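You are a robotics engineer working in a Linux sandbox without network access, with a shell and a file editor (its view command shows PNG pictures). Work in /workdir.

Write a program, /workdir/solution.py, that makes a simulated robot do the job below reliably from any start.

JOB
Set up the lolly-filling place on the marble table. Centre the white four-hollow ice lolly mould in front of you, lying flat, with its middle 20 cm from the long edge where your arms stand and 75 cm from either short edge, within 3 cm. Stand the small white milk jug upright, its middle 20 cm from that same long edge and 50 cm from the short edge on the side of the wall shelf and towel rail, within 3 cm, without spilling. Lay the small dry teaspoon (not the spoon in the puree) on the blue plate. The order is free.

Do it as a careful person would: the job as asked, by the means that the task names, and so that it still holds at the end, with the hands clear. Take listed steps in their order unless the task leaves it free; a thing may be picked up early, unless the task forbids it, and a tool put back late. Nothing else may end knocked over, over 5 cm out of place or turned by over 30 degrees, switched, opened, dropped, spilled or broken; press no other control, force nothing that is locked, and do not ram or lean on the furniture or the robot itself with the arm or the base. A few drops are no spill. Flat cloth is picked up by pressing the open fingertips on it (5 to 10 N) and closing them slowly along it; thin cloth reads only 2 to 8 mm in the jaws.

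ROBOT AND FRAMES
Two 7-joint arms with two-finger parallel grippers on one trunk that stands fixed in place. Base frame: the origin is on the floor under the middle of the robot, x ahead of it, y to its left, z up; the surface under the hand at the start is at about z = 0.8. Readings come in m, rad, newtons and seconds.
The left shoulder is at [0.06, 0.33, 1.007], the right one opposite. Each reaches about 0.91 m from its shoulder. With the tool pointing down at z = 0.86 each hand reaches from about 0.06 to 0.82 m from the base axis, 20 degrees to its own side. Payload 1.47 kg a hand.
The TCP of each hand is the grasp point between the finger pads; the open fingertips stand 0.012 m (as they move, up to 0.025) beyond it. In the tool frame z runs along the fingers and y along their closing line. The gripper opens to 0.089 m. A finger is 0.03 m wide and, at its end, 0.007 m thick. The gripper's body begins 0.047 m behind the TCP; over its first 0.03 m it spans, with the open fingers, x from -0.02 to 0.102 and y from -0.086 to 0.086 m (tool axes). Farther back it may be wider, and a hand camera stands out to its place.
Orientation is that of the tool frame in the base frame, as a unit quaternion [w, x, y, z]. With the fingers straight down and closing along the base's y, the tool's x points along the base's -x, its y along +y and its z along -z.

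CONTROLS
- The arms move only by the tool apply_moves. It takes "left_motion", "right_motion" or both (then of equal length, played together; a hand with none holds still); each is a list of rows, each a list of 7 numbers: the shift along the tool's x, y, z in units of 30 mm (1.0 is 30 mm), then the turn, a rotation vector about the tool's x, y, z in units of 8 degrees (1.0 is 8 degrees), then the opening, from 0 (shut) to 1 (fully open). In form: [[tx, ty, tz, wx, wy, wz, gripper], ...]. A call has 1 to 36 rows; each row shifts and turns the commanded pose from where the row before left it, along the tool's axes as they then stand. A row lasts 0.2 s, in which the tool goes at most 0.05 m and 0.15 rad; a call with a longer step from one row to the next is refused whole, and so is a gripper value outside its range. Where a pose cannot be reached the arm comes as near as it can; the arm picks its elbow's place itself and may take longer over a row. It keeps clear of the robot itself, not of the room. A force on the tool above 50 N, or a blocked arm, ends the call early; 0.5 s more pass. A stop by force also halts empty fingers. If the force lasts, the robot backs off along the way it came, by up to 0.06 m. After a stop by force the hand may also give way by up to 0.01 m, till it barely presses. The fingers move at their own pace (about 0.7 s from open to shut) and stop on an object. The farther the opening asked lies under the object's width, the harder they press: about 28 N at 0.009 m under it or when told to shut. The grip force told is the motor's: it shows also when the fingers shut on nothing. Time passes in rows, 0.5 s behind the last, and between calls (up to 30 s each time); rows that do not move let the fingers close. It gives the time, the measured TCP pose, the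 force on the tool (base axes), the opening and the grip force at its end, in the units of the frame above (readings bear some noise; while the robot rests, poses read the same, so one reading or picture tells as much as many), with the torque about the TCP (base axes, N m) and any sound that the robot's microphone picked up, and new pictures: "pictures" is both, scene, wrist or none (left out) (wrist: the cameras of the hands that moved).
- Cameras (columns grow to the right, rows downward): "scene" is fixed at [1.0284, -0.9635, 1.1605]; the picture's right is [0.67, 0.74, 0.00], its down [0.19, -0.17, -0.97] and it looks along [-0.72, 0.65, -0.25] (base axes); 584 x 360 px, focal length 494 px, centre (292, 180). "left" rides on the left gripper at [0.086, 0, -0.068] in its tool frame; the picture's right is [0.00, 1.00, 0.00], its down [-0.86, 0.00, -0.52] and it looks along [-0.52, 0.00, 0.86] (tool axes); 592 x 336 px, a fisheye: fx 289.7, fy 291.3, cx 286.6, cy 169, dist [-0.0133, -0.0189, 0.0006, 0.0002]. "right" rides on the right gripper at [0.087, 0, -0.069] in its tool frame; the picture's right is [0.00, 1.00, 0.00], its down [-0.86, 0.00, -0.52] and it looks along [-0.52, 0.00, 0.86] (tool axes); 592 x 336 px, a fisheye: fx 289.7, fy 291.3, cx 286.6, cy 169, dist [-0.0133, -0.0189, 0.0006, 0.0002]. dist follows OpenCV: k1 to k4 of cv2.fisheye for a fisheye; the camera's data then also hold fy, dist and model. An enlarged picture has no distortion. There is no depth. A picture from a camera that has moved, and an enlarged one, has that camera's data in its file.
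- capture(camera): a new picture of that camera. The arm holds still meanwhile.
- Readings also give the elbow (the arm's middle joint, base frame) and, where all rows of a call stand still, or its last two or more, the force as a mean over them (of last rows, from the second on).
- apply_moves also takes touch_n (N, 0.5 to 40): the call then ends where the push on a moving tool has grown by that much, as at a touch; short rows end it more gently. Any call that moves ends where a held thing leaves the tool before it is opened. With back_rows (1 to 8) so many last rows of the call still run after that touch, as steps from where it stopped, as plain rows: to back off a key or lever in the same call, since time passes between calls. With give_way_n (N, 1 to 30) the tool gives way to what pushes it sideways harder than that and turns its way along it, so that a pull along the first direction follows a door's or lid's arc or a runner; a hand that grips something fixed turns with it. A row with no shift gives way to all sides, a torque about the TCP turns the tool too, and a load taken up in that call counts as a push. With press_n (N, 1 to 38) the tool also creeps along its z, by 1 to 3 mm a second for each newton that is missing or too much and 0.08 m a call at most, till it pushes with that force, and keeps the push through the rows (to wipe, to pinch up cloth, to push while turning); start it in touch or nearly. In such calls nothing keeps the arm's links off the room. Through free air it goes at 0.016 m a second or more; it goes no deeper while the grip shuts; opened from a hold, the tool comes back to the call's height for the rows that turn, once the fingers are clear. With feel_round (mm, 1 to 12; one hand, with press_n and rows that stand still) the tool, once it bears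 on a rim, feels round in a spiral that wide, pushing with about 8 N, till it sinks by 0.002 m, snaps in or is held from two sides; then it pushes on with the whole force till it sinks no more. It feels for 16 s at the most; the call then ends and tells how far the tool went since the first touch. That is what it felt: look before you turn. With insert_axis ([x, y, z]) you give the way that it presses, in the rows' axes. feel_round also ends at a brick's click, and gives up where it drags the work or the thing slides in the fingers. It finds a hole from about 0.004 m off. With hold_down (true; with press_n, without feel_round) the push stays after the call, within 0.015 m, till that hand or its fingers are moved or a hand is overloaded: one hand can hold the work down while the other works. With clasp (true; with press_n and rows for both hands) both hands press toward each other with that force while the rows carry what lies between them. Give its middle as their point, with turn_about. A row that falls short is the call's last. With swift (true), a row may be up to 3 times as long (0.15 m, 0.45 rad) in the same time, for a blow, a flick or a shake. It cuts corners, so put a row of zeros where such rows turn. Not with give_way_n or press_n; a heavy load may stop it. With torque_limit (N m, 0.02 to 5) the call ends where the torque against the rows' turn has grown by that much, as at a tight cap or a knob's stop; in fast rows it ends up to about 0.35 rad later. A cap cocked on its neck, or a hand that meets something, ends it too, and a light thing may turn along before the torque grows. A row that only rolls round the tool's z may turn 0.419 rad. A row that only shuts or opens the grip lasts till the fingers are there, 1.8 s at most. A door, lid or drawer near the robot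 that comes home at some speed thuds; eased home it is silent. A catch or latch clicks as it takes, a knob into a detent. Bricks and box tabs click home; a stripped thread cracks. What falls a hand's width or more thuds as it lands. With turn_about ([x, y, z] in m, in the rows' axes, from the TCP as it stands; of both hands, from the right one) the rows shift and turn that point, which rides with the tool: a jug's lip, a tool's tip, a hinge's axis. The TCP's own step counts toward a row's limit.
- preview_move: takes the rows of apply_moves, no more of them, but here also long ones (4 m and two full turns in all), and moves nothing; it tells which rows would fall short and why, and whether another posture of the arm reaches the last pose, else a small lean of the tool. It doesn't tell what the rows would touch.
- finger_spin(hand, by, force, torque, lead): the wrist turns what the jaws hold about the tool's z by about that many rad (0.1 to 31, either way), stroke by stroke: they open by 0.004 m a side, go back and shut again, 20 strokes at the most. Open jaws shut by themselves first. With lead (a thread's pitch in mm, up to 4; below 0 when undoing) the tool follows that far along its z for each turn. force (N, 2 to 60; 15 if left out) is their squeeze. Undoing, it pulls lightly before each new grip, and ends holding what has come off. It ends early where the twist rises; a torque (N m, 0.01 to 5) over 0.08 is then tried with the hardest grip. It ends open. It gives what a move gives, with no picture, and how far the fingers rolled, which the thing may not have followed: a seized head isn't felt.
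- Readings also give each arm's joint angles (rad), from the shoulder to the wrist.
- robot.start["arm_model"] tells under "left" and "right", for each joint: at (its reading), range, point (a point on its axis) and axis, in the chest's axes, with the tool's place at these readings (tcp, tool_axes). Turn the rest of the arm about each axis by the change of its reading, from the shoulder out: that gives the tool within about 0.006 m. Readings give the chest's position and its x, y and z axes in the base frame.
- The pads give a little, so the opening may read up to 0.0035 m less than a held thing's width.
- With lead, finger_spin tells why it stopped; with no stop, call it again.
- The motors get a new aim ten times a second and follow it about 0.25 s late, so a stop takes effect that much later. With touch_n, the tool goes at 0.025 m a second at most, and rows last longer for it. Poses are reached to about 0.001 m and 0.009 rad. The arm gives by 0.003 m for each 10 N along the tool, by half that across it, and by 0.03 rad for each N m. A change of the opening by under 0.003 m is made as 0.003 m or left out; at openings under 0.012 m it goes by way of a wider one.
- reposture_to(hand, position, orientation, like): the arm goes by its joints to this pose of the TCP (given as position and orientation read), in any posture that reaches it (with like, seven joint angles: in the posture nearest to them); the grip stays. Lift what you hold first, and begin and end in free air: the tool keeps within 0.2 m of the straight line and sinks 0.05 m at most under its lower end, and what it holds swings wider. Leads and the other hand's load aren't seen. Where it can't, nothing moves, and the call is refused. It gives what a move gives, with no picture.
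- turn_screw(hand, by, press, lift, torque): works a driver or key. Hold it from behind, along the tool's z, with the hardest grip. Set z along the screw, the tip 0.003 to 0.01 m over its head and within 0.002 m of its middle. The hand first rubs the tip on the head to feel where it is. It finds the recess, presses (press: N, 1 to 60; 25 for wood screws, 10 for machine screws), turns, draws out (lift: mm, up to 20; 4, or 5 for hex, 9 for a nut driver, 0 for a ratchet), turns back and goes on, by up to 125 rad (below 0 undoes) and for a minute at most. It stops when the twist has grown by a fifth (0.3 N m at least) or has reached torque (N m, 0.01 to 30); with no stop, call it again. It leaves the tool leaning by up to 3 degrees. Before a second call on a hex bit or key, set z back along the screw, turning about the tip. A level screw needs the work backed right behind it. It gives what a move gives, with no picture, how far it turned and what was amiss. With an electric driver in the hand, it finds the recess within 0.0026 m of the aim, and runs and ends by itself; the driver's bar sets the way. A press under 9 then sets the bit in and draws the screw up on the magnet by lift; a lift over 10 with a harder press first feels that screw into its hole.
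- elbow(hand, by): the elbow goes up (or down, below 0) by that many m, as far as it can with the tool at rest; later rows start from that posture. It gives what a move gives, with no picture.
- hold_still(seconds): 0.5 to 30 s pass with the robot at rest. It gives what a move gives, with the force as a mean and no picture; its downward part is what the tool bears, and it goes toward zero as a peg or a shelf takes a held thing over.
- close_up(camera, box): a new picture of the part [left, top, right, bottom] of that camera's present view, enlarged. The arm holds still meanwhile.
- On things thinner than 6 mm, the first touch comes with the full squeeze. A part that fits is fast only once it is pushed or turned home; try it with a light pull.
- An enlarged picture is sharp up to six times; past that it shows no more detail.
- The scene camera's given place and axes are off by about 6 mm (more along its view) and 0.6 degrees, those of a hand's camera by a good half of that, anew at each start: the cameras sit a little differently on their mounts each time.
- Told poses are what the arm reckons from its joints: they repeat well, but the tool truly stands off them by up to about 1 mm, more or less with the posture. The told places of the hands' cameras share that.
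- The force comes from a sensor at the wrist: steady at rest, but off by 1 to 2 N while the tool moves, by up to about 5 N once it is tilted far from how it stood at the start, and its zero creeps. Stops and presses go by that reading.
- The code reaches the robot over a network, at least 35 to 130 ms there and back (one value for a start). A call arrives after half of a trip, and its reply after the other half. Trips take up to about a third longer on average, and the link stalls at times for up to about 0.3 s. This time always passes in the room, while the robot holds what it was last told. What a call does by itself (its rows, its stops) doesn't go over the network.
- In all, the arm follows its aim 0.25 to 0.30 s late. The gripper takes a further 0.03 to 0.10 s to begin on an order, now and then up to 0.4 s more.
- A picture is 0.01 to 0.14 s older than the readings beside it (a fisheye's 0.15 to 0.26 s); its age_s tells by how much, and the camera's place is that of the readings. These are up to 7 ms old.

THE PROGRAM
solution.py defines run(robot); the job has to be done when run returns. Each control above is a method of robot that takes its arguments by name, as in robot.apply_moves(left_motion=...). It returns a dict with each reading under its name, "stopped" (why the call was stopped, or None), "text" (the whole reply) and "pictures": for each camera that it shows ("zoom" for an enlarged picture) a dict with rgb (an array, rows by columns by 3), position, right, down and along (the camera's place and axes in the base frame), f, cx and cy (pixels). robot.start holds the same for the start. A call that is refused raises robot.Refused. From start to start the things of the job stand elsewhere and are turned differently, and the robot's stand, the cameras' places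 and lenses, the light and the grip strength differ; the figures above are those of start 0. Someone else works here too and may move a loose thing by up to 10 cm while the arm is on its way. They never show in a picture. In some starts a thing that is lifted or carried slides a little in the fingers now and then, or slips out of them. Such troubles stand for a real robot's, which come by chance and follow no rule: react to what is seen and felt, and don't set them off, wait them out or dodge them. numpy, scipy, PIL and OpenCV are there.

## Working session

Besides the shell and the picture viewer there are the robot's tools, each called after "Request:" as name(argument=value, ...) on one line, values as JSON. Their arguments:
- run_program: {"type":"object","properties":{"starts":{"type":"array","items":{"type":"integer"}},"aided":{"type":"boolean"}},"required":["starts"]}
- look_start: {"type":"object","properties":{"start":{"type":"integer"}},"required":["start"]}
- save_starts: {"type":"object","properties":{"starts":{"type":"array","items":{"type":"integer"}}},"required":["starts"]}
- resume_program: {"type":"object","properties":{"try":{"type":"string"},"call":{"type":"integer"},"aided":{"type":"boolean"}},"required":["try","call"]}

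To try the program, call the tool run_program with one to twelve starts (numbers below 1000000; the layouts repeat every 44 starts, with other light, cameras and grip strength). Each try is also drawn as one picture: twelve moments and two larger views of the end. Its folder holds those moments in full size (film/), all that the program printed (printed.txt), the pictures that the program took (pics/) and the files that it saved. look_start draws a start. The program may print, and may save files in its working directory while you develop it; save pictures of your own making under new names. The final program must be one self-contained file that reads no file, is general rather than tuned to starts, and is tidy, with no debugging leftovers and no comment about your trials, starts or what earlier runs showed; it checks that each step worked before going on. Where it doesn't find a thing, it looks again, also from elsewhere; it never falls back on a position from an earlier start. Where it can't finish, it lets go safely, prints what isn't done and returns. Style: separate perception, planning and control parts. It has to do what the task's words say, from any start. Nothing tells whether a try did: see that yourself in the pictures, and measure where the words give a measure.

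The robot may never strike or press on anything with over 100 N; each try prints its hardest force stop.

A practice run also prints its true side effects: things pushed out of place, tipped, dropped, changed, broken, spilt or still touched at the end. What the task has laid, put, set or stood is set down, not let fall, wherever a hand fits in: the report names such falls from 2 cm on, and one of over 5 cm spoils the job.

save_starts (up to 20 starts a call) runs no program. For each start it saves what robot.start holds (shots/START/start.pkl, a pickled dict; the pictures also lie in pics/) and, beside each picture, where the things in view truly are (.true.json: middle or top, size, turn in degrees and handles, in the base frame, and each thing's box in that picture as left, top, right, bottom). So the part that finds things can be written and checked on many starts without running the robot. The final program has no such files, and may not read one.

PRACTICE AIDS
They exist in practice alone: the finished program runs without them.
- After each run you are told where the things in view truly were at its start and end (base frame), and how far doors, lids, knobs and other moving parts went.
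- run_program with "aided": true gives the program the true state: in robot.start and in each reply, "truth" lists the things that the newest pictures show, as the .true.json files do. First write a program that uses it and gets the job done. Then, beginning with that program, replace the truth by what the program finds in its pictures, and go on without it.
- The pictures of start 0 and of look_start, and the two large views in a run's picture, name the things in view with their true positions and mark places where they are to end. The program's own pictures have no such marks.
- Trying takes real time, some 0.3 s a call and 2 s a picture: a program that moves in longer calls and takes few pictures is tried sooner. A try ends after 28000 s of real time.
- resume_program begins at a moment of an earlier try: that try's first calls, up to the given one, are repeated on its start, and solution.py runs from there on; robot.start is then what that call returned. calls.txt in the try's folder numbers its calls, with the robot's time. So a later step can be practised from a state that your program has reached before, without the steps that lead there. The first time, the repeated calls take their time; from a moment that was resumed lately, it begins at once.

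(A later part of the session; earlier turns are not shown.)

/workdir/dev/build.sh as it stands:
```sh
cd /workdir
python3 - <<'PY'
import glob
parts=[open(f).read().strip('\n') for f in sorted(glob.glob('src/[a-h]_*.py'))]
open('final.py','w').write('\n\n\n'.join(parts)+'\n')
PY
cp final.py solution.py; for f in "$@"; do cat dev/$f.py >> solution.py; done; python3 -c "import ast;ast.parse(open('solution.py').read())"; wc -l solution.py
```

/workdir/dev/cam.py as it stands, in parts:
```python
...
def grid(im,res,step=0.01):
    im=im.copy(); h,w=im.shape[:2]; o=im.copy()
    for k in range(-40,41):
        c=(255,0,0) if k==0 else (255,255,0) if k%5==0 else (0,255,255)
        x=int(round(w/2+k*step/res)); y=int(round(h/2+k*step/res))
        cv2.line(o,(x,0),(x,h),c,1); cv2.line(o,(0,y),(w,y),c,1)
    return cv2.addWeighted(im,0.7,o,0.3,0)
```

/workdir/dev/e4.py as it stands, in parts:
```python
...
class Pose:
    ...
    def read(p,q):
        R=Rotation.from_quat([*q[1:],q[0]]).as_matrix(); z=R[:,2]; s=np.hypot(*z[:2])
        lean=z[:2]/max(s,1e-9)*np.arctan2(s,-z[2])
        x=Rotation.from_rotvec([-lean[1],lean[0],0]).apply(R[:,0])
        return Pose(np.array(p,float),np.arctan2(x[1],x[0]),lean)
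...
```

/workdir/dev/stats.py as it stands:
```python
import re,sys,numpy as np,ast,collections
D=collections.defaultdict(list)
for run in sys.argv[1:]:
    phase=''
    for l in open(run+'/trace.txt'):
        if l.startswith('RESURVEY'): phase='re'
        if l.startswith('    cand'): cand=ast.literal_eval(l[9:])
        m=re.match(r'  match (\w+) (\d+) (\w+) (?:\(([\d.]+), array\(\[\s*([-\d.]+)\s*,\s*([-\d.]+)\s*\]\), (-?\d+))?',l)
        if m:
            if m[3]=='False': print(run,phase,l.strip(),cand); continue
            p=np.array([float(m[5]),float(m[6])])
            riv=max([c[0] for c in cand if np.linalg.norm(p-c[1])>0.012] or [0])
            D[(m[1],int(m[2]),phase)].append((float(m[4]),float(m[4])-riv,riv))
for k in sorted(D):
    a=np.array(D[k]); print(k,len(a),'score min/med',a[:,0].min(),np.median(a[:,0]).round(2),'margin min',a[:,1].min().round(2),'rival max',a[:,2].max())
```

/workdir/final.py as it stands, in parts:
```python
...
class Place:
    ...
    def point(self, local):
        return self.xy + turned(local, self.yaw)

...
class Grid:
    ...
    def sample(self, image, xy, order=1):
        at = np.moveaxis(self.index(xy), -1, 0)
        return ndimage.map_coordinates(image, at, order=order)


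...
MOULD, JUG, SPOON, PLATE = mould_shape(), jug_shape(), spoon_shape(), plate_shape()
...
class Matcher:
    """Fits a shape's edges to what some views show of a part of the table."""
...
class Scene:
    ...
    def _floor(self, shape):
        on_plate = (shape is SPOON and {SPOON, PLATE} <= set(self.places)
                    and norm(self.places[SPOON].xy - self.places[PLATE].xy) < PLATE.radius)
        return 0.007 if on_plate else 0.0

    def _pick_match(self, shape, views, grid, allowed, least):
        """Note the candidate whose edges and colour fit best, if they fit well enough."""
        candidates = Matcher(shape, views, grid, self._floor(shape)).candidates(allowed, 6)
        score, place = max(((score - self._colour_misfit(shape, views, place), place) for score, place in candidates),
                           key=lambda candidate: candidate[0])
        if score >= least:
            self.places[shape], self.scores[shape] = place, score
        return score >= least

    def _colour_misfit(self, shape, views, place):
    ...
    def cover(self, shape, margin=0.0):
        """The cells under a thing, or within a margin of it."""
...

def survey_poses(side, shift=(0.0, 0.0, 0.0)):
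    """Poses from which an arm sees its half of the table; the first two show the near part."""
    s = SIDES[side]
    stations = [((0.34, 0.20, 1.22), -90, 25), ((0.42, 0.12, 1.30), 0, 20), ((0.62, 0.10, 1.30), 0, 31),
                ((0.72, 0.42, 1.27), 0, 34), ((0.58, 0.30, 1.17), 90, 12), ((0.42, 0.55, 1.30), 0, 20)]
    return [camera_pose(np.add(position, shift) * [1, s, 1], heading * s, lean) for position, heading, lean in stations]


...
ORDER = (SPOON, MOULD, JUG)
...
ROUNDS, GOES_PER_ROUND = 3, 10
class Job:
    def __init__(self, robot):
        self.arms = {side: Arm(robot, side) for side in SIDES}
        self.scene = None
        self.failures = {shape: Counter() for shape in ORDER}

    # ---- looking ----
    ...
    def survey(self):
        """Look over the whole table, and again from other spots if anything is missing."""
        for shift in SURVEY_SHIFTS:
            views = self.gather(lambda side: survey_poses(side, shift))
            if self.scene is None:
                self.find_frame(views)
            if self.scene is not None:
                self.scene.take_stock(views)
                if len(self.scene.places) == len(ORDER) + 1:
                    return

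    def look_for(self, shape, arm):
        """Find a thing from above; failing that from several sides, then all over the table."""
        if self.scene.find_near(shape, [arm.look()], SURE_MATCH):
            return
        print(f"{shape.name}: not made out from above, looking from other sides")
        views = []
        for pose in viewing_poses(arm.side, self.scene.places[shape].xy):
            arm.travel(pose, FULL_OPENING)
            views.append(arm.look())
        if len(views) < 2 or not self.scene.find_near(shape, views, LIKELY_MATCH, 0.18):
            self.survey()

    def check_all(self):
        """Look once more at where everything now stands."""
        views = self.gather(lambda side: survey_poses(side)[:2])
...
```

Request:
run_program(starts=[45,46,54,65,74,75], aided=true)

```text
start 45: the program ran to its end; ended at 423 s after 169 calls; force stops 0; side effects: none; picture: runs/014_start45/film.png
truly, at the start (base frame, m): milk jug middle [0.4, -0.418, 0.85], turned -90.0 degrees; marble table top [0.7, 0.0, 0.8], turned -90.0 degrees; teaspoon middle [0.75, -0.25, 0.807], turned -90.0 degrees; dessert plate top [0.48, 0.28, 0.806], turned -90.0 degrees; ice lolly mould middle [0.704, -0.072, 0.813], turned -137.0 degrees; lolly stick middle [0.614, -0.385, 0.821], turned -87.0 degrees; lolly stick middle [0.634, -0.385, 0.821], turned -92.0 degrees; lolly stick middle [0.655, -0.385, 0.821], turned -88.0 degrees; saucer middle [0.645, -0.385, 0.81], turned -90.0 degrees; lolly stick middle [0.676, -0.385, 0.821], turned -94.0 degrees; side plate middle [0.48, 0.28, 0.81], turned -90.0 degrees; silicone spatula middle [0.67, -0.62, 0.806], turned -8.0 degrees; spoon middle [0.719, 0.196, 0.857], turned -50.0 degrees
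truly, at the end (base frame, m): milk jug middle [0.477, -0.259, 0.85], turned -87.0 degrees; marble table top [0.7, 0.0, 0.8], turned -90.0 degrees; teaspoon middle [0.485, 0.284, 0.813], turned -12.0 degrees; dessert plate top [0.48, 0.28, 0.806], turned -90.0 degrees; ice lolly mould middle [0.469, 0.0, 0.813], turned -91.0 degrees; banana middle [0.6, 0.63, 0.819], turned -78.0 degrees; dial middle [0.62, 0.47, 0.848], turned to 0.0 degrees (shut 0.0, open 355.0); kitchen timer middle [0.62, 0.47, 0.817], turned -102.0 degrees; lolly stick middle [0.614, -0.385, 0.821], turned -87.0 degrees; side plate middle [0.48, 0.28, 0.81], turned -90.0 degrees
truly, parts that move: dial turns from 0 (shut) to 355 (open) degrees: 0 at the start, 0 to 0 on the way, 0 at the end; kitchen scale tare button slides from 0 (shut) to 2 (open) mm: -0 at the start, -0 to -0 on the way, -0 at the end
perturb teaspoon [ 0.7496 -0.2489] -> [ 0.8497 -0.2528] -83
perturb mould [ 0.717  -0.0863] -> [ 0.8052 -0.086 ] -49
mould: not made out from above, looking from other sides
REAL RUN
mould: not made out from above, looking from other sides
[]

start 46: the program ran to its end; ended at 430 s after 181 calls; force stops 0; side effects: none; picture: runs/014_start46/film.png
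truly, at the start (base frame, m): milk jug middle [0.4, -0.318, 0.85], turned -90.0 degrees; marble table top [0.7, 0.1, 0.8], turned -90.0 degrees; teaspoon middle [0.75, -0.15, 0.807], turned -90.0 degrees; dessert plate top [0.48, 0.38, 0.806], turned -90.0 degrees; ice lolly mould middle [0.704, 0.028, 0.813], turned -137.0 degrees; lolly stick middle [0.614, -0.285, 0.821], turned -87.0 degrees; lolly stick middle [0.634, -0.285, 0.821], turned -92.0 degrees; side plate middle [0.48, 0.38, 0.81], turned -90.0 degrees; lolly stick middle [0.655, -0.285, 0.821], turned -88.0 degrees; saucer middle [0.645, -0.285, 0.81], turned -90.0 degrees; lolly stick middle [0.676, -0.285, 0.821], turned -94.0 degrees
truly, at the end (base frame, m): milk jug middle [0.476, -0.156, 0.85], turned -87.0 degrees; marble table top [0.7, 0.1, 0.8], turned -90.0 degrees; teaspoon middle [0.482, 0.38, 0.813], turned -174.0 degrees; dessert plate top [0.48, 0.38, 0.806], turned -90.0 degrees; ice lolly mould middle [0.464, 0.099, 0.813], turned -90.0 degrees; dial middle [0.62, 0.57, 0.848], turned to 0.0 degrees (shut 0.0, open 355.0); side plate middle [0.48, 0.38, 0.81], turned -90.0 degrees; kitchen timer middle [0.62, 0.57, 0.817], turned -102.0 degrees; banana middle [0.6, 0.73, 0.819], turned -78.0 degrees
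truly, parts that move: dial turns from 0 (shut) to 355 (open) degrees: 0 at the start, 0 to 0 on the way, 0 at the end
perturb teaspoon [ 0.7492 -0.15  ] -> [ 0.8031 -0.0862] -76
perturb mould [0.7203 0.013 ] -> [ 0.6702 -0.0572] -30
REAL RUN
teaspoon: it does not show where it was
[]

start 54: the program ran to its end; ended at 407 s after 160 calls; force stops 0; side effects: none; picture: runs/014_start54/film.png
truly, at the start (base frame, m): milk jug middle [0.4, -0.468, 0.85], turned -90.0 degrees; marble table top [0.7, -0.05, 0.8], turned -90.0 degrees; teaspoon middle [0.75, -0.3, 0.807], turned -90.0 degrees; dessert plate top [0.48, 0.23, 0.806], turned -90.0 degrees; ice lolly mould middle [0.704, -0.122, 0.813], turned -137.0 degrees; lolly stick middle [0.614, -0.435, 0.821], turned -87.0 degrees; side plate middle [0.48, 0.23, 0.81], turned -90.0 degrees; lolly stick middle [0.634, -0.435, 0.821], turned -92.0 degrees; lolly stick middle [0.655, -0.435, 0.821], turned -88.0 degrees; saucer middle [0.645, -0.435, 0.81], turned -90.0 degrees; lolly stick middle [0.676, -0.435, 0.821], turned -94.0 degrees; linen drawer middle [0.507, -0.345, 0.698], slid to 0.0 (shut 0.0, open 0.34); spoon middle [0.719, 0.146, 0.857], turned -50.0 degrees
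truly, at the end (base frame, m): milk jug middle [0.476, -0.309, 0.85], turned -88.0 degrees; marble table top [0.7, -0.05, 0.8], turned -90.0 degrees; teaspoon middle [0.478, 0.228, 0.813], turned -172.0 degrees; dessert plate top [0.48, 0.23, 0.806], turned -90.0 degrees; ice lolly mould middle [0.468, -0.048, 0.813], turned -91.0 degrees; banana middle [0.6, 0.58, 0.819], turned -78.0 degrees; dial middle [0.62, 0.42, 0.848], turned to 0.0 degrees (shut 0.0, open 355.0); lolly stick middle [0.614, -0.435, 0.821], turned -87.0 degrees; lolly stick middle [0.634, -0.435, 0.821], turned -92.0 degrees; kitchen timer middle [0.62, 0.42, 0.817], turned -102.0 degrees
truly, parts that move: linen drawer slides from 0 (shut) to 340 (open) mm: 0 at the start, 0 to 0 on the way, 0 at the end; dial turns from 0 (shut) to 355 (open) degrees: 0 at the start, 0 to 0 on the way, 0 at the end; kitchen scale tare button slides from 0 (shut) to 2 (open) mm: -0 at the start, -0 to -0 on the way, -0 at the end; cutlery drawer slides from 0 (shut) to 340 (open) mm: 0 at the start, 0 to 0 on the way, 0 at the end
perturb teaspoon [ 0.7499 -0.2998] -> [ 0.8337 -0.2646] -91
perturb mould [ 0.7184 -0.1363] -> [ 0.7018 -0.218 ] -41
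REAL RUN
teaspoon: not made out from above, looking from other sides
[]

start 65: the program ran to its end; ended at 511 s after 208 calls; force stops 0; side effects: none; picture: runs/014_start65/film.png
truly, at the start (base frame, m): milk jug middle [0.4, -0.318, 0.85], turned -90.0 degrees; marble table top [0.7, 0.1, 0.8], turned -90.0 degrees; teaspoon middle [0.75, -0.15, 0.807], turned -90.0 degrees; dessert plate top [0.48, 0.38, 0.806], turned -90.0 degrees; ice lolly mould middle [0.704, 0.028, 0.813], turned -137.0 degrees; side plate middle [0.48, 0.38, 0.81], turned -90.0 degrees; lolly stick middle [0.614, -0.285, 0.821], turned -87.0 degrees; lolly stick middle [0.634, -0.285, 0.821], turned -92.0 degrees; lolly stick middle [0.655, -0.285, 0.821], turned -88.0 degrees; saucer middle [0.645, -0.285, 0.81], turned -90.0 degrees; lolly stick middle [0.676, -0.285, 0.821], turned -94.0 degrees; spoon middle [0.719, 0.296, 0.857], turned -50.0 degrees; bowl middle [0.752, 0.257, 0.837], turned -90.0 degrees
truly, at the end (base frame, m): milk jug middle [0.475, -0.155, 0.85], turned -90.0 degrees; marble table top [0.7, 0.1, 0.8], turned -90.0 degrees; teaspoon middle [0.484, 0.378, 0.813], turned -68.0 degrees; dessert plate top [0.48, 0.38, 0.806], turned -90.0 degrees; ice lolly mould middle [0.47, 0.1, 0.813], turned -90.0 degrees; dial middle [0.62, 0.57, 0.848], turned to 0.0 degrees (shut 0.0, open 355.0); side plate middle [0.48, 0.38, 0.81], turned -90.0 degrees; kitchen timer middle [0.62, 0.57, 0.817], turned -102.0 degrees; banana middle [0.6, 0.73, 0.819], turned -78.0 degrees
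truly, parts that move: dial turns from 0 (shut) to 355 (open) degrees: 0 at the start, 0 to 0 on the way, 0 at the end
perturb teaspoon [ 0.7525 -0.1508] -> [ 0.8445 -0.1446] -97
teaspoon: it slipped out of the fingers
perturb mould [0.7159 0.0155] -> [ 0.7803 -0.0449] -46
REAL RUN
teaspoon: it slipped out of the fingers
teaspoon: it slipped out of the fingers
teaspoon: not made out from above, looking from other sides
[]

start 74: the program ran to its end; ended at 396 s after 157 calls; force stops 0; side effects: none; picture: runs/014_start74/film.png
truly, at the start (base frame, m): milk jug middle [0.4, -0.318, 0.85], turned -90.0 degrees; marble table top [0.7, 0.1, 0.8], turned -90.0 degrees; teaspoon middle [0.75, -0.15, 0.807], turned -90.0 degrees; dessert plate top [0.48, 0.38, 0.806], turned -90.0 degrees; ice lolly mould middle [0.704, 0.028, 0.813], turned -137.0 degrees; side plate middle [0.48, 0.38, 0.81], turned -90.0 degrees; lolly stick middle [0.614, -0.285, 0.821], turned -87.0 degrees; spoon middle [0.719, 0.296, 0.857], turned -50.0 degrees; lolly stick middle [0.634, -0.285, 0.821], turned -92.0 degrees; bowl middle [0.752, 0.257, 0.837], turned -90.0 degrees; lolly stick middle [0.655, -0.285, 0.821], turned -88.0 degrees; saucer middle [0.645, -0.285, 0.81], turned -90.0 degrees; lolly stick middle [0.676, -0.285, 0.821], turned -94.0 degrees; dial middle [0.62, 0.57, 0.848], turned to 0.0 degrees (shut 0.0, open 355.0); kitchen timer middle [0.62, 0.57, 0.817], turned -102.0 degrees
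truly, at the end (base frame, m): milk jug middle [0.475, -0.161, 0.85], turned -90.0 degrees; marble table top [0.7, 0.1, 0.8], turned -90.0 degrees; teaspoon middle [0.477, 0.378, 0.813], turned 177.0 degrees; dessert plate top [0.48, 0.38, 0.806], turned -90.0 degrees; ice lolly mould middle [0.465, 0.098, 0.813], turned -91.0 degrees; dial middle [0.62, 0.57, 0.848], turned to 0.0 degrees (shut 0.0, open 355.0); side plate middle [0.48, 0.38, 0.81], turned -90.0 degrees; kitchen timer middle [0.62, 0.57, 0.817], turned -102.0 degrees; banana middle [0.6, 0.73, 0.819], turned -78.0 degrees
truly, parts that move: dial turns from 0 (shut) to 355 (open) degrees: 0 at the start, 0 to 0 on the way, 0 at the end
perturb teaspoon [ 0.7504 -0.1494] -> [ 0.8107 -0.0941] -74
REAL RUN
[]

start 75: the program ran to its end; ended at 471 s after 189 calls; force stops 0; side effects: none; picture: runs/014_start75/film.png
truly, at the start (base frame, m): milk jug middle [0.4, -0.318, 0.85], turned -90.0 degrees; marble table top [0.7, 0.1, 0.8], turned -90.0 degrees; teaspoon middle [0.75, -0.15, 0.807], turned -90.0 degrees; dessert plate top [0.48, 0.38, 0.806], turned -90.0 degrees; ice lolly mould middle [0.704, 0.028, 0.813], turned -137.0 degrees; side plate middle [0.48, 0.38, 0.81], turned -90.0 degrees; spoon middle [0.719, 0.296, 0.857], turned -50.0 degrees; lolly stick middle [0.614, -0.285, 0.821], turned -87.0 degrees; bowl middle [0.752, 0.257, 0.837], turned -90.0 degrees; lolly stick middle [0.634, -0.285, 0.821], turned -92.0 degrees; lolly stick middle [0.655, -0.285, 0.821], turned -88.0 degrees; saucer middle [0.645, -0.285, 0.81], turned -90.0 degrees; lolly stick middle [0.676, -0.285, 0.821], turned -94.0 degrees
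truly, at the end (base frame, m): milk jug middle [0.478, -0.159, 0.85], turned -89.0 degrees; marble table top [0.7, 0.1, 0.8], turned -90.0 degrees; teaspoon middle [0.48, 0.377, 0.813], turned -171.0 degrees; dessert plate top [0.48, 0.38, 0.806], turned -90.0 degrees; ice lolly mould middle [0.466, 0.1, 0.813], turned -90.0 degrees; dial middle [0.62, 0.57, 0.848], turned to 0.0 degrees (shut 0.0, open 355.0); side plate middle [0.48, 0.38, 0.81], turned -90.0 degrees; kitchen timer middle [0.62, 0.57, 0.817], turned -102.0 degrees; banana middle [0.6, 0.73, 0.819], turned -78.0 degrees
truly, parts that move: dial turns from 0 (shut) to 355 (open) degrees: 0 at the start, 0 to 0 on the way, 0 at the end
perturb teaspoon [ 0.7502 -0.15  ] -> [ 0.8365 -0.1159] -88
perturb mould [0.7182 0.0106] -> [ 0.6914 -0.0732] -33
REAL RUN
mould: it slipped out of the fingers
[]
```

```bash
cd /workdir && sed -n '/^REAL/,$p' runs/014_start45/trace.txt | grep -v "look" | sed 's/array//g;s/np.float64//;s/3.141592653589793/pi/' | sed -n '/PLAN mould/,/PLAN jug/p' | cut -c1-200; sed -n '/^REAL/,$p' runs/014_start65/trace.txt | grep  "PLAN\|>>>\|match tea\|grip" | sed 's/array//g;s/np.float64//;s/3.141592653589793/pi/' | cut -c1-160;  python3 dev/stats.py runs/014_*
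```

```text
PLAN mould (('left', 0.0), (0, 0), ([45., -0.]), 'floor', 0.0, 0.92, True, 1.47, ([ 0.486, -0.   ]), 0, (0.014))
right to [ 0.33 -0.58  1.1 ] v 0.2 t None err [-0.0004  0.0001  0.0017]  [0.7, 0.7, -0.6] 0.089 q7 0.632 elb 1.2151 303.7 
left to [ 0.7934 -0.072   0.9742] v 0.2 t None err [ 0.     -0.0003 -0.0005]  [-1.0, -0.4, 1.9] 0.0397 q7 -0.836 elb 1.1309 309.2 
    cand [(0.49, [0.805, -0.085], -49), (0.49, [0.805, -0.085], -49), (0.37, [0.759, -0.125], -49)]
  match mould 1 False (0.64, ([ 0.8046, -0.0846]), -48)
left to [ 0.7197 -0.0373  1.0085] v 0.2 t None err [ 0.0001  0.     -0.0005]  [-0.5, -0.4, 0.8] 0.089 q7 -1.478 elb 1.1881 313.1 
left to [ 0.7197 -0.0373  1.0085] v 0.2 t None err [ 0.      0.     -0.0003]  [-0.7, -0.3, 0.6] 0.089 q7 -0.251 elb 1.1811 316.4 
left to [ 0.7197 -0.0373  1.0085] v 0.2 t None err [0.     0.0006 0.0002]  [-0.8, -0.4, 1.0] 0.089 q7 0.993 elb 1.1709 319.9 
    cand [(0.64, [0.804, -0.083], -49), (0.48, [0.758, -0.123], -49), (0.47, [0.805, -0.083], 131)]
  match mould 3 True (0.64, ([ 0.8036, -0.0831]), -49)
right to [ 0.33 -0.58  1.1 ] v 0.2 t None err [-0.0007  0.0002 -0.0009]  [-0.3, 0.6, -0.6] 0.089 q7 0.634 elb 1.215 322.4 
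left to [ 0.7925 -0.0704  0.9742] v 0.2 t None err [-0.0008  0.0004 -0.0005]  [-0.7, -0.4, 1.5] 0.04 q7 -0.859 elb 1.133 326.9 
left to [ 0.7925 -0.0704  0.9042] v 0.08 t None err [ 0.0001 -0.0012 -0.0003]  [-0.9, -0.3, 1.7] 0.04 q7 -0.981 elb 1.1099 329.1 
    cand [(0.54, [0.804, -0.084], -49), (0.37, [0.758, -0.124], -49)]
  unmoved True
left to [ 0.7925 -0.0704  0.8622] v 0.025 t 4.0 err [ 0.0009  0.001  -0.0006]  [-0.9, -0.2, 1.6] 0.04 q7 -1.063 elb 1.095 332.5 
    cand [(0.57, [0.804, -0.084], -49), (0.41, [0.758, -0.124], -49)]
  unmoved True
left to [ 0.7925 -0.0704  0.8342] v 0.02 t 4.0 err [ 0.0003 -0.0004  0.0003]  [-0.8, -0.4, 1.8] 0.04 q7 -1.079 elb 1.081 335.7 
grip 0.0 0.0192 [-2.1, -0.3, 4.2]
left to [ 0.7929 -0.0712  0.8482] v 0.03 t None err [-0.0006  0.0006 -0.002 ]  [-0.7, -0.3, 0.3] 0.0192 q7 -1.063 elb 1.0881 339.3 
left to [ 0.4691 -0.      0.8482] v 0.08 t None err [-0.0005 -0.0002  0.0011]  [-1.2, -0.1, -0.3] 0.0192 q7 -1.501 elb 1.2099 346.1 
left to [ 0.4686 -0.0002  0.8282] v 0.008 t 3.5 err [0.0003 0.0002 0.0083] stopped in row 10 (left hand): the force on the tool changed [-0.5, -0.6, 1.0] 0.0192 q7 -1.473 elb 1.202 348.8 
grip 0.04 0.04 [-1.0, -0.1, 0.7]
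left to [0.4689 0.     0.9742] v 0.08 t None err [-0.0006  0.0005 -0.0003]  [-0.9, 0.0, 0.9] 0.04 q7 -1.716 elb 1.2619 353.6 
    cand [(0.56, [0.488, 0.001], -1), (0.56, [0.488, 0.001], -1), (0.48, [0.488, 0.061], -1)]
  match mould 1 True (0.56, ([0.4878, 0.0012]), -1)
== end of go
PLAN jug (('right', 0.0), (0, 0), ([0., 0.]), 'floor', 0.0, 0.06, True, 0.26, ([ 0.4753, -0.2405]), -86, (0.014))
  match teaspoon 12 True (0.57, ([ 0.8215, -0.1461]), -101)
PLAN teaspoon (('right', pi), (0.008, 0), ([ 25., -15.]), 'floor', 0.0, 2.28, True, 5.76, ([0.4801, 0.3807]), -101, (0.036))
  match teaspoon 1 True (0.52, ([ 0.8688, -0.0153]), -145)
PLAN teaspoon None
PLAN mould (('left', 0.0), (0, 0), ([35., -0.]), 'floor', 0.0, 0.72, True, 1.35, ([0.486, 0.1  ]), 0, (0.028))
grip 0.0 0.0191 [-0.2, -0.3, 0.9]
grip 0.04 0.0403 [-0.9, 0.2, 0.7]
PLAN jug (('right', pi), (0, 0), ([0., 0.]), 'floor', 0.0, 0.08, True, 0.33, ([ 0.4755, -0.1405]), -87, (0.014))
grip 0.05 0.0632 [-1.6, 0.0, 0.7]
grip 0.089 0.0888 [0.2, -0.3, 0.0]
  match teaspoon 4 True (0.48, ([ 0.8208, -0.1458]), -99)
PLAN teaspoon (('right', pi), (0.008, 0), ([ 25., -15.]), 'floor', 0.0, 2.28, True, 4.31, ([0.4809, 0.3803]), -84, (0.030000000000000027))
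  match teaspoon 1 True (0.51, ([ 0.8226, -0.1455]), -100)
grip 0.013 0.0128 [0.9, -0.4, 0.2]
grip 0.0 0.0063 [0.6, -0.3, 0.0]
>>> teaspoon: it slipped out of the fingers
grip 0.022 0.0221 [0.9, -0.2, 0.3]
  match teaspoon 1 True (0.57, ([ 0.7976, -0.0588]), -97)
PLAN teaspoon (('right', 0.0), (0.008, 0), ([-20.,  15.]), 'floor', 0.0, 2.23, False, 5.64, ([0.6376, 0.1012]), -67, (0.01))
  match teaspoon 1 True (0.6, ([ 0.7967, -0.0585]), -99)
grip 0.013 0.0128 [0.6, -0.1, 0.1]
grip 0.0 0.0061 [0.6, -0.3, 0.2]
>>> teaspoon: it slipped out of the fingers
grip 0.022 0.0221 [0.7, -0.1, 0.0]
  match teaspoon 1 False (0.6, ([0.7116, 0.0268]), -69)
>>> teaspoon: not made out from above, looking from other sides
  match teaspoon 3 True (0.69, ([ 0.754 , -0.0164]), -86)
PLAN teaspoon (('left', 0.0), (0.008, 0), ([25., 12.]), 'floor', 0.0, 1.82, True, 4.4, ([0.4809, 0.3803]), -71, (0.03))
  match teaspoon 1 True (0.53, ([ 0.7494, -0.016 ]), -83)
grip 0.013 0.0132 [-0.6, -0.7, -0.1]
grip 0.0 0.0063 [0.1, -1.1, 0.7]
grip 0.022 0.0221 [-0.6, -0.8, 0.0]
  match teaspoon 1 True (0.53, ([0.4784, 0.3792]), -65)
  match teaspoon 4 True (0.7, ([0.4812, 0.3813]), -71)
>>> []
runs/014_start45  match mould 1 False (0.72, array([ 0.8055, -0.0866]), -49) [(0.46, [0.804, -0.084], -49), (0.35, [0.758, -0.123], -49), (0.34, [0.849, -0.044], -49)]
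runs/014_start45  match mould 1 False (0.64, array([ 0.8046, -0.0846]), -48) [(0.49, [0.805, -0.085], -49), (0.49, [0.805, -0.085], -49), (0.37, [0.759, -0.125], -49)]
runs/014_start54  match teaspoon 1 False (0.6, array([ 0.8323, -0.2632]), -94) [(0.47, [0.835, -0.264], -93), (0.47, [0.835, -0.264], -93), (0.36, [0.717, -0.258], 61)]
runs/014_start65  match teaspoon 1 False (0.6, array([0.7116, 0.0268]), -69) [(0.41, [0.753, -0.016], -88), (0.41, [0.753, -0.016], -88), (0.36, [0.752, 0.007], -88)]
('jug', 1, '') 12 score min/med 0.63 0.68 margin min 0.15 rival max 0.48
('jug', 4, '') 7 score min/med 0.57 0.66 margin min 0.26 rival max 0.31
('jug', 12, '') 12 score min/med 0.6 0.62 margin min 0.2 rival max 0.42
('mould', 1, '') 23 score min/med 0.55 0.69 margin min 0.08 rival max 0.56
('mould', 3, '') 2 score min/med 0.64 0.65 margin min 0.16 rival max 0.5
('mould', 4, '') 7 score min/med 0.61 0.63 margin min 0.14 rival max 0.52
('mould', 12, '') 12 score min/med 0.59 0.62 margin min 0.16 rival max 0.47
('plate', 1, '') 12 score min/med 0.72 0.92 margin min 0.32 rival max 0.47
('plate', 4, '') 7 score min/med 0.89 0.91 margin min 0.89 rival max 0.0
('plate', 12, '') 12 score min/med 0.92 0.93 margin min 0.25 rival max 0.71
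('teaspoon', 1, '') 35 score min/med 0.5 0.73 margin min 0.04 rival max 0.6
('teaspoon', 3, '') 2 score min/med 0.69 0.71 margin min 0.69 rival max 0.0
('teaspoon', 4, '') 7 score min/med 0.48 0.69 margin min 0.13 rival max 0.4
('teaspoon', 12, '') 12 score min/med 0.57 0.63 margin min 0.07 rival max 0.55
```

View /workdir/runs/014_start45/film.png

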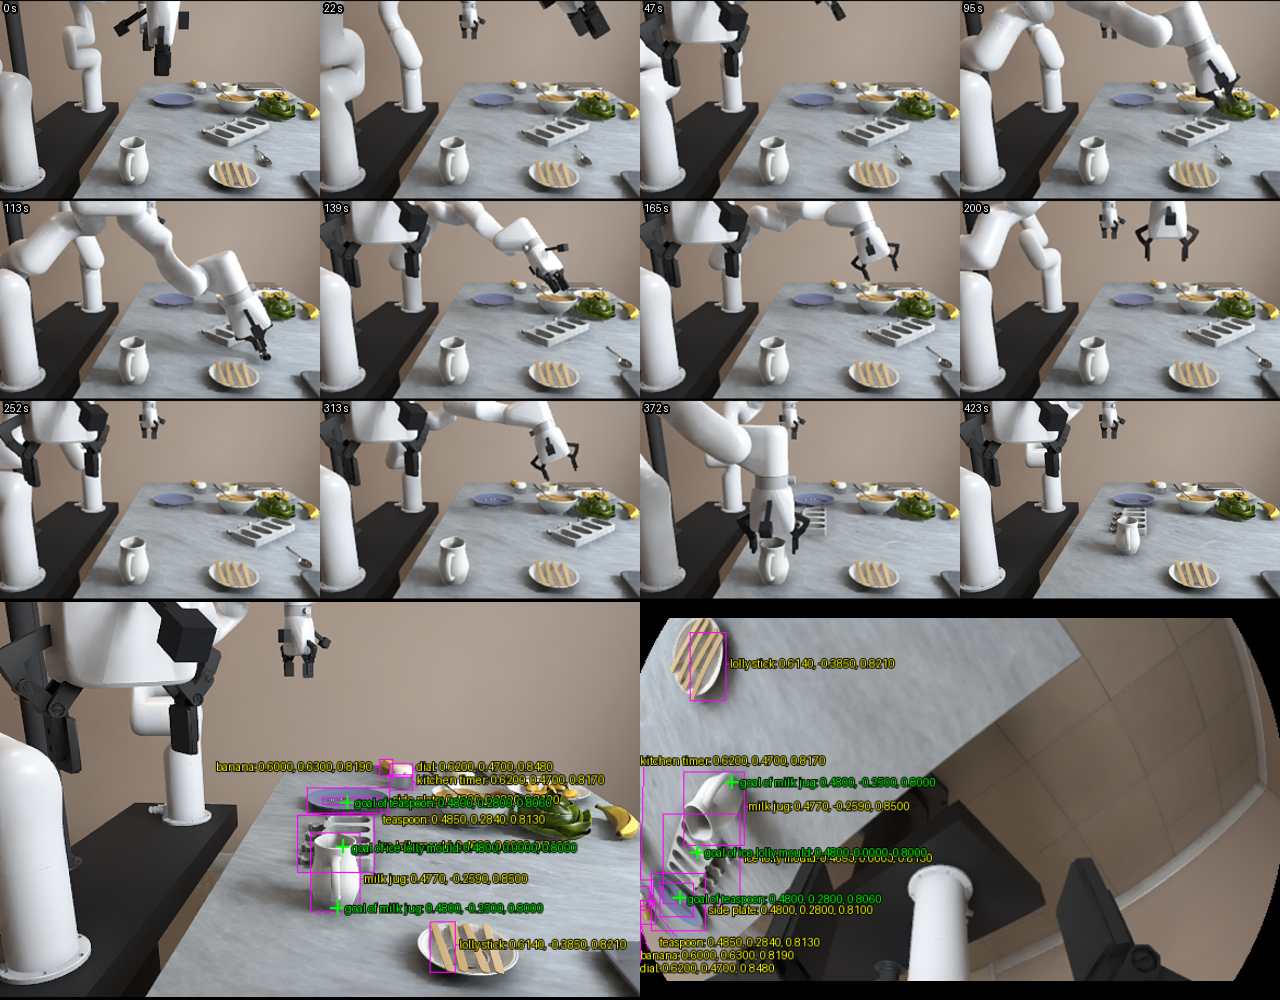

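```bash
cd /workdir && for r in runs/014_* runs/013_start1[14]; do echo $r; grep -B1 "match teaspoon 12" $r/trace.txt | grep cand; grep "match mould 12" $r/trace.txt | cut -c20-; done; sed -n '/^REAL/,$p' runs/014_start46/trace.txt | grep -v "^left\|^right\|look" | sed -n '/PLAN/,/PLAN mould/p' | sed 's/array//g;s/np.float64//;s/3.141592653589793/pi/' | cut -c1-160 | head -24
```

```text
runs/014_start45
    cand [(0.68, [0.751, -0.248], -89), (0.48, [0.728, -0.6], 169), (0.46, [1.076, -0.651], 91)]
    cand [(0.72, [0.85, -0.254], -87), (0.48, [0.727, -0.601], 169), (0.46, [0.616, 0.652], 100)]
ue (0.62, array([ 0.7171, -0.084 ]), -47)
ue (0.64, array([ 0.8046, -0.0846]), -48)
runs/014_start46
    cand [(0.65, [0.751, -0.149], -90), (0.52, [1.058, 0.517], -117), (0.48, [0.731, -0.503], 172)]
    cand [(0.61, [0.804, -0.085], -79), (0.54, [1.057, 0.517], -117), (0.49, [0.727, -0.501], 171)]
ue (0.59, array([0.7175, 0.0154]), -47)
ue (0.63, array([ 0.6671, -0.0548]), -30)
runs/014_start54
    cand [(0.64, [0.751, -0.298], -89), (0.44, [0.729, -0.65], 170), (0.4, [0.62, -0.656], -9)]
    cand [(0.6, [0.832, -0.263], -94), (0.44, [0.729, -0.65], 171), (0.41, [0.608, -0.655], 176)]
ue (0.6, array([ 0.7164, -0.1341]), -47)
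ue (0.62, array([ 0.6989, -0.2171]), -44)
runs/014_start65
    cand [(0.58, [0.749, -0.148], -89), (0.51, [1.056, 0.517], -115), (0.46, [0.725, -0.502], 171)]
    cand [(0.57, [0.822, -0.146], -101), (0.49, [1.059, 0.518], -118), (0.48, [0.726, -0.503], 171)]
ue (0.6, array([0.7151, 0.0158]), -47)
ue (0.6, array([ 0.7809, -0.0449]), -45)
runs/014_start74
    cand [(0.6, [0.75, -0.15], -90), (0.49, [1.057, 0.515], -116), (0.46, [0.727, -0.503], 171)]
    cand [(0.62, [0.81, -0.094], -77), (0.51, [1.056, 0.514], -116), (0.47, [0.727, -0.502], 171)]
ue (0.62, array([0.7164, 0.0138]), -47)
ue (0.6, array([0.7164, 0.014 ]), -47)
runs/014_start75
    cand [(0.66, [0.75, -0.15], -90), (0.55, [1.057, 0.514], -114), (0.49, [0.726, -0.502], 171)]
    cand [(0.64, [0.838, -0.114], -92), (0.49, [1.057, -0.513], 87), (0.48, [0.727, -0.503], 172)]
ue (0.63, array([0.7166, 0.0134]), -47)
ue (0.65, array([ 0.6861, -0.0707]), -37)
runs/013_start11
    cand [(0.66, [0.7, -0.148], -90), (0.46, [0.679, -0.502], 172), (0.43, [0.566, 0.749], 105)]
    cand [(0.69, [0.427, 0.384], 164), (0.49, [0.68, -0.502], 170), (0.44, [0.565, 0.745], 108)]
ue (0.58, array([0.6668, 0.0155]), -47)
ue (0.64, array([0.4319, 0.1015]), 0)
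runs/013_start14
    cand [(0.64, [0.651, -0.249], -89), (0.45, [0.629, -0.603], 173), (0.43, [0.512, 0.649], 100)]
    cand [(0.68, [0.377, 0.283], 165), (0.44, [0.63, -0.603], 172), (0.42, [0.951, 0.13], -103)]
ue (0.6, array([ 0.6169, -0.0849]), -47)
ue (0.63, array([0.384 , 0.0035]), 0)
PLAN teaspoon (('right', pi), (0.008, 0), ([ 15., -21.]), 'floor', 0.0, 3.17, False, 8.29, ([0.5038, 0.1347]), -154, (0.03600000000000005))
    cand [(0.7, [0.802, -0.085], -78), (0.45, [0.691, -0.091], 72), (0.44, [0.708, -0.065], -132)]
  match teaspoon 1 True (0.7, ([ 0.8024, -0.0852]), -78)
    cand [(0.58, [0.804, -0.086], -76), (0.48, [0.691, -0.092], 73)]
  unmoved True
    cand [(0.44, [0.689, -0.092], 71), (0.43, [0.744, -0.017], -135)]
  unmoved False
>>> teaspoon: it does not show where it was
    cand [(0.68, [0.762, -0.144], -84), (0.45, [0.692, -0.09], 74), (0.44, [0.708, -0.064], -132)]
  match teaspoon 1 True (0.68, ([ 0.7623, -0.144 ]), -84)
== end of go
PLAN teaspoon (('right', pi), (0.008, 0), ([15., -9.]), 'floor', 0.0, 1.5, False, 6.8, ([0.5223, 0.136 ]), -174, (0.03600000000000006))
    cand [(0.73, [0.764, -0.146], -82), (0.49, [0.707, -0.063], -133), (0.49, [0.659, -0.143], 71)]
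  match teaspoon 1 True (0.73, ([ 0.7636, -0.146 ]), -82)
    cand [(0.79, [0.763, -0.145], -82), (0.49, [0.659, -0.144], 73)]
  unmoved True
    cand [(0.61, [0.763, -0.145], -83), (0.47, [0.68, -0.116], 64)]
  unmoved True
grip 0.013 0.0127 [-0.1, 0.0, 0.5]
grip 0.0 0.0065 [0.2, 0.1, 0.9]
grip 0.022 0.0219 [0.2, 0.1, 0.5]
    cand [(0.8, [0.524, 0.137], -175), (0.8, [0.524, 0.137], -175), (0.6, [0.511, 0.137], -178)]
  match teaspoon 1 True (0.8, ([0.5237, 0.1369]), -175)
== end of go
```

```bash
cd /workdir && python3 - <<'EOF'
def sub(f,a,b):
    s=open(f).read(); assert s.count(a)==1,(f,a); open(f,'w').write(s.replace(a,b))
sub('src/e_scene.py','''        """Note the candidate whose edges and colour fit best, if they fit well enough."""
        candidates = Matcher(shape, views, grid, self._floor(shape)).candidates(allowed, 6)
        score, place = max(((score - self._colour_misfit(shape, views, place), place) for score, place in candidates),
                           key=lambda candidate: candidate[0])
        if score >= least:
            self.places[shape], self.scores[shape] = place, score
        return score >= least
''','''        """Note the candidate whose edges, colour and spot fit best, if they fit well enough."""
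        candidates = [(score - self._colour_misfit(shape, views, place) - 0.2 * self._share_taken(shape, place), place)
                      for score, place in Matcher(shape, views, grid, self._floor(shape)).candidates(allowed, 6)]
        score, place = max(candidates, key=lambda candidate: candidate[0])
        if score >= least:
            self.places[shape], self.scores[shape] = place, score
        return score >= least

    def _share_taken(self, shape, place):
        """How much of a place the mould or the jug already takes up; their rims can mimic a handle."""
        taken = np.any([self.cover(other) for other in (MOULD, JUG) if other is not shape], axis=0)
        return self.grid.sample(taken.astype(float), place.point(shape.footprint), 0).mean()
''')
sub('src/h_job.py','''        self.scene = None
        self.failures''','''        self.scene = None
        self.survey_shifts = itertools.cycle(SURVEY_SHIFTS)
        self.failures''')
sub('src/h_job.py','''        for shift in SURVEY_SHIFTS:
            views''','''        for shift in itertools.islice(self.survey_shifts, len(SURVEY_SHIFTS)):
            views''')
sub('src/h_job.py','''        self.survey()
        for _ in range(ROUNDS if self.scene else 0):
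            for shape in ORDER:
''','''        for _ in range(ROUNDS):
            self.survey()
            if self.scene is None:
                return
            for shape in ORDER:
''')
sub('src/f_plan.py','def survey_poses(side, shift=(0.0, 0.0, 0.0)):','def survey_poses(side, shift=(0.0, 0.0, 0.0)):')
EOF
cat > dev/x_shift.py <<'EOF'

SURVEY_SHIFTS=SURVEY_SHIFTS[::-1]
EOF
bash dev/build.sh tail x_perturb x_shift; sed -n '/^class Job/,$p' final.py
```

```text
1315 solution.py
class Job:
    def __init__(self, robot):
        self.arms = {side: Arm(robot, side) for side in SIDES}
        self.scene = None
        self.survey_shifts = itertools.cycle(SURVEY_SHIFTS)
        self.failures = {shape: Counter() for shape in ORDER}

    # ---- looking ----

    def park(self, *sides):
        for side in sides:
            self.arms[side].travel(parking_pose(side), FULL_OPENING)

    def arm_alone(self, side):
        """An arm, once the other one is out of its way."""
        self.park(*(other for other in SIDES if other != side))
        return self.arms[side]

    def gather(self, poses_for):
        views = []
        for side in SIDES:
            arm = self.arm_alone(side)
            for pose in poses_for(side):
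                arm.travel(pose, FULL_OPENING)
                views.append(arm.look())
        return views

    def find_frame(self, views):
        """Find the table and calibrate the hand cameras on it."""
        table, clarity = find_table(views)
        if clarity > 0.25:
            for side, mount in Scene(table).calibrate(views).items():
                self.arms[side].mount = mount
            self.scene = Scene(find_table(views)[0])

    def survey(self):
        """Look over the whole table, and again from other spots if anything is missing."""
        for shift in itertools.islice(self.survey_shifts, len(SURVEY_SHIFTS)):
            views = self.gather(lambda side: survey_poses(side, shift))
            if self.scene is None:
                self.find_frame(views)
            if self.scene is not None:
                self.scene.take_stock(views)
                if len(self.scene.places) == len(ORDER) + 1:
                    return

    def look_for(self, shape, arm):
        """Find a thing from above; failing that from several sides, then all over the table."""
        if self.scene.find_near(shape, [arm.look()], SURE_MATCH):
            return
        print(f"{shape.name}: not made out from above, looking from other sides")
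        views = []
        for pose in viewing_poses(arm.side, self.scene.places[shape].xy):
            arm.travel(pose, FULL_OPENING)
            views.append(arm.look())
        if len(views) < 2 or not self.scene.find_near(shape, views, LIKELY_MATCH, 0.18):
            self.survey()

    def check_all(self):
        """Look once more at where everything now stands."""
        views = self.gather(lambda side: survey_poses(side)[:2])
        if not all(shape in self.scene.places and self.scene.find_near(shape, views, LIKELY_MATCH)
                   for shape in (PLATE, *ORDER)):
            self.survey()

    # ---- moving things ----

    def can_plan(self, shape):
        return shape in self.scene.places and (shape is not SPOON or PLATE in self.scene.places)

    def aim(self, shape):
        """Hover over a thing until a look bears out its place; gives the transfer, or None."""
        for _ in range(6):
            transfer = plan_transfer(self.scene, shape, self.failures[shape]) if self.can_plan(shape) else None
            if transfer is None or is_done(self.scene, shape):
                return None
            grasp, believed = transfer.grasp, self.scene.places[shape]
            arm, hover = self.arm_alone(grasp.side), grasp.pose.raised(HOVER)
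            if not arm.travel(hover, HANDLING[shape].opening):
                self.failures[shape][grasp.choice] += 3.0
                continue
            self.look_for(shape, arm)
            if self.can_plan(shape) and believed.agrees(self.scene.places[shape], 0.012, 0.012, 0.12):
                grasp = replace(grasp, pose=grasp.pose.carried(believed, self.scene.places[shape]))
                if not arm.is_at(hover):
                    self.arm_alone(grasp.side).travel(grasp.pose.raised(HOVER), HANDLING[shape].opening)
                return replace(transfer, grasp=grasp)
        return None

    def bring(self, shape, transfer):
        """One go at a transfer. It ends with the hand empty and the thing seen anew."""
        grasp, source = transfer.grasp, self.scene.places[shape]
        arm = self.arms[grasp.side]
        hand, taken = Hand(arm, shape, grasp), False
        try:
            for height in hand.handling.looks:
                hand.sink_to(height)
                if not self.scene.is_unmoved(shape, arm.look()):
                    raise Setback("it does not show where it was")
            hand.take()
            taken = True
            hand.carry([grasp.pose.carried(source, place).raised(lift) for place, lift in transfer.route])
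            if shape is SPOON and transfer.final:
                self.centre_over_plate(hand)
        except Setback as setback:
            print(f"{shape.name}: {setback}")
            self.failures[shape][grasp.choice] += 0.05 if taken else 0.25
        finally:
            hand.let_go()
        turn = arm.pose.heading - grasp.pose.heading
        under_hand = arm.pose.p[:2] + turned(source.xy - grasp.pose.p[:2], turn)
        self.scene.places[shape] = Place(under_hand, wrap(source.yaw + turn))
        self.look_for(shape, arm)
        if shape is SPOON and is_done(self.scene, shape):
            self.look_for(PLATE, self.arm_alone(arm.side))

    def centre_over_plate(self, hand):
        believed = self.scene.places[PLATE]
        if not self.scene.find_near(PLATE, [hand.arm.look()], LIKELY_MATCH):
            raise Setback("the plate does not show under it")
        offset = self.scene.places[PLATE].xy - believed.xy
        if norm(offset) > 0.01:
            hand.shift(offset)

    def settle(self, shape):
        for _ in range(GOES_PER_ROUND):
            transfer = None if is_done(self.scene, shape) else self.aim(shape)
            if transfer is None:
                return
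            self.bring(shape, transfer)

    def work(self):
        for _ in range(ROUNDS):
            self.survey()
            if self.scene is None:
                return
            for shape in ORDER:
                self.settle(shape)
            self.check_all()
            if not self.undone():
                return

    def undone(self):
        return [GOALS[shape] for shape in ORDER if self.scene is None or not is_done(self.scene, shape)]


def run(robot):
    job = Job(robot)
    try:
        job.work()
    except robot.Refused as refusal:
        print(f"Stopped, since a move was refused: {refusal}")
    with suppress(robot.Refused):
        job.park(*SIDES)
    undone = job.undone()
    print("Not done: " + "; ".join(undone) + "." if undone else "The mould, the jug and the teaspoon are in place.")
```

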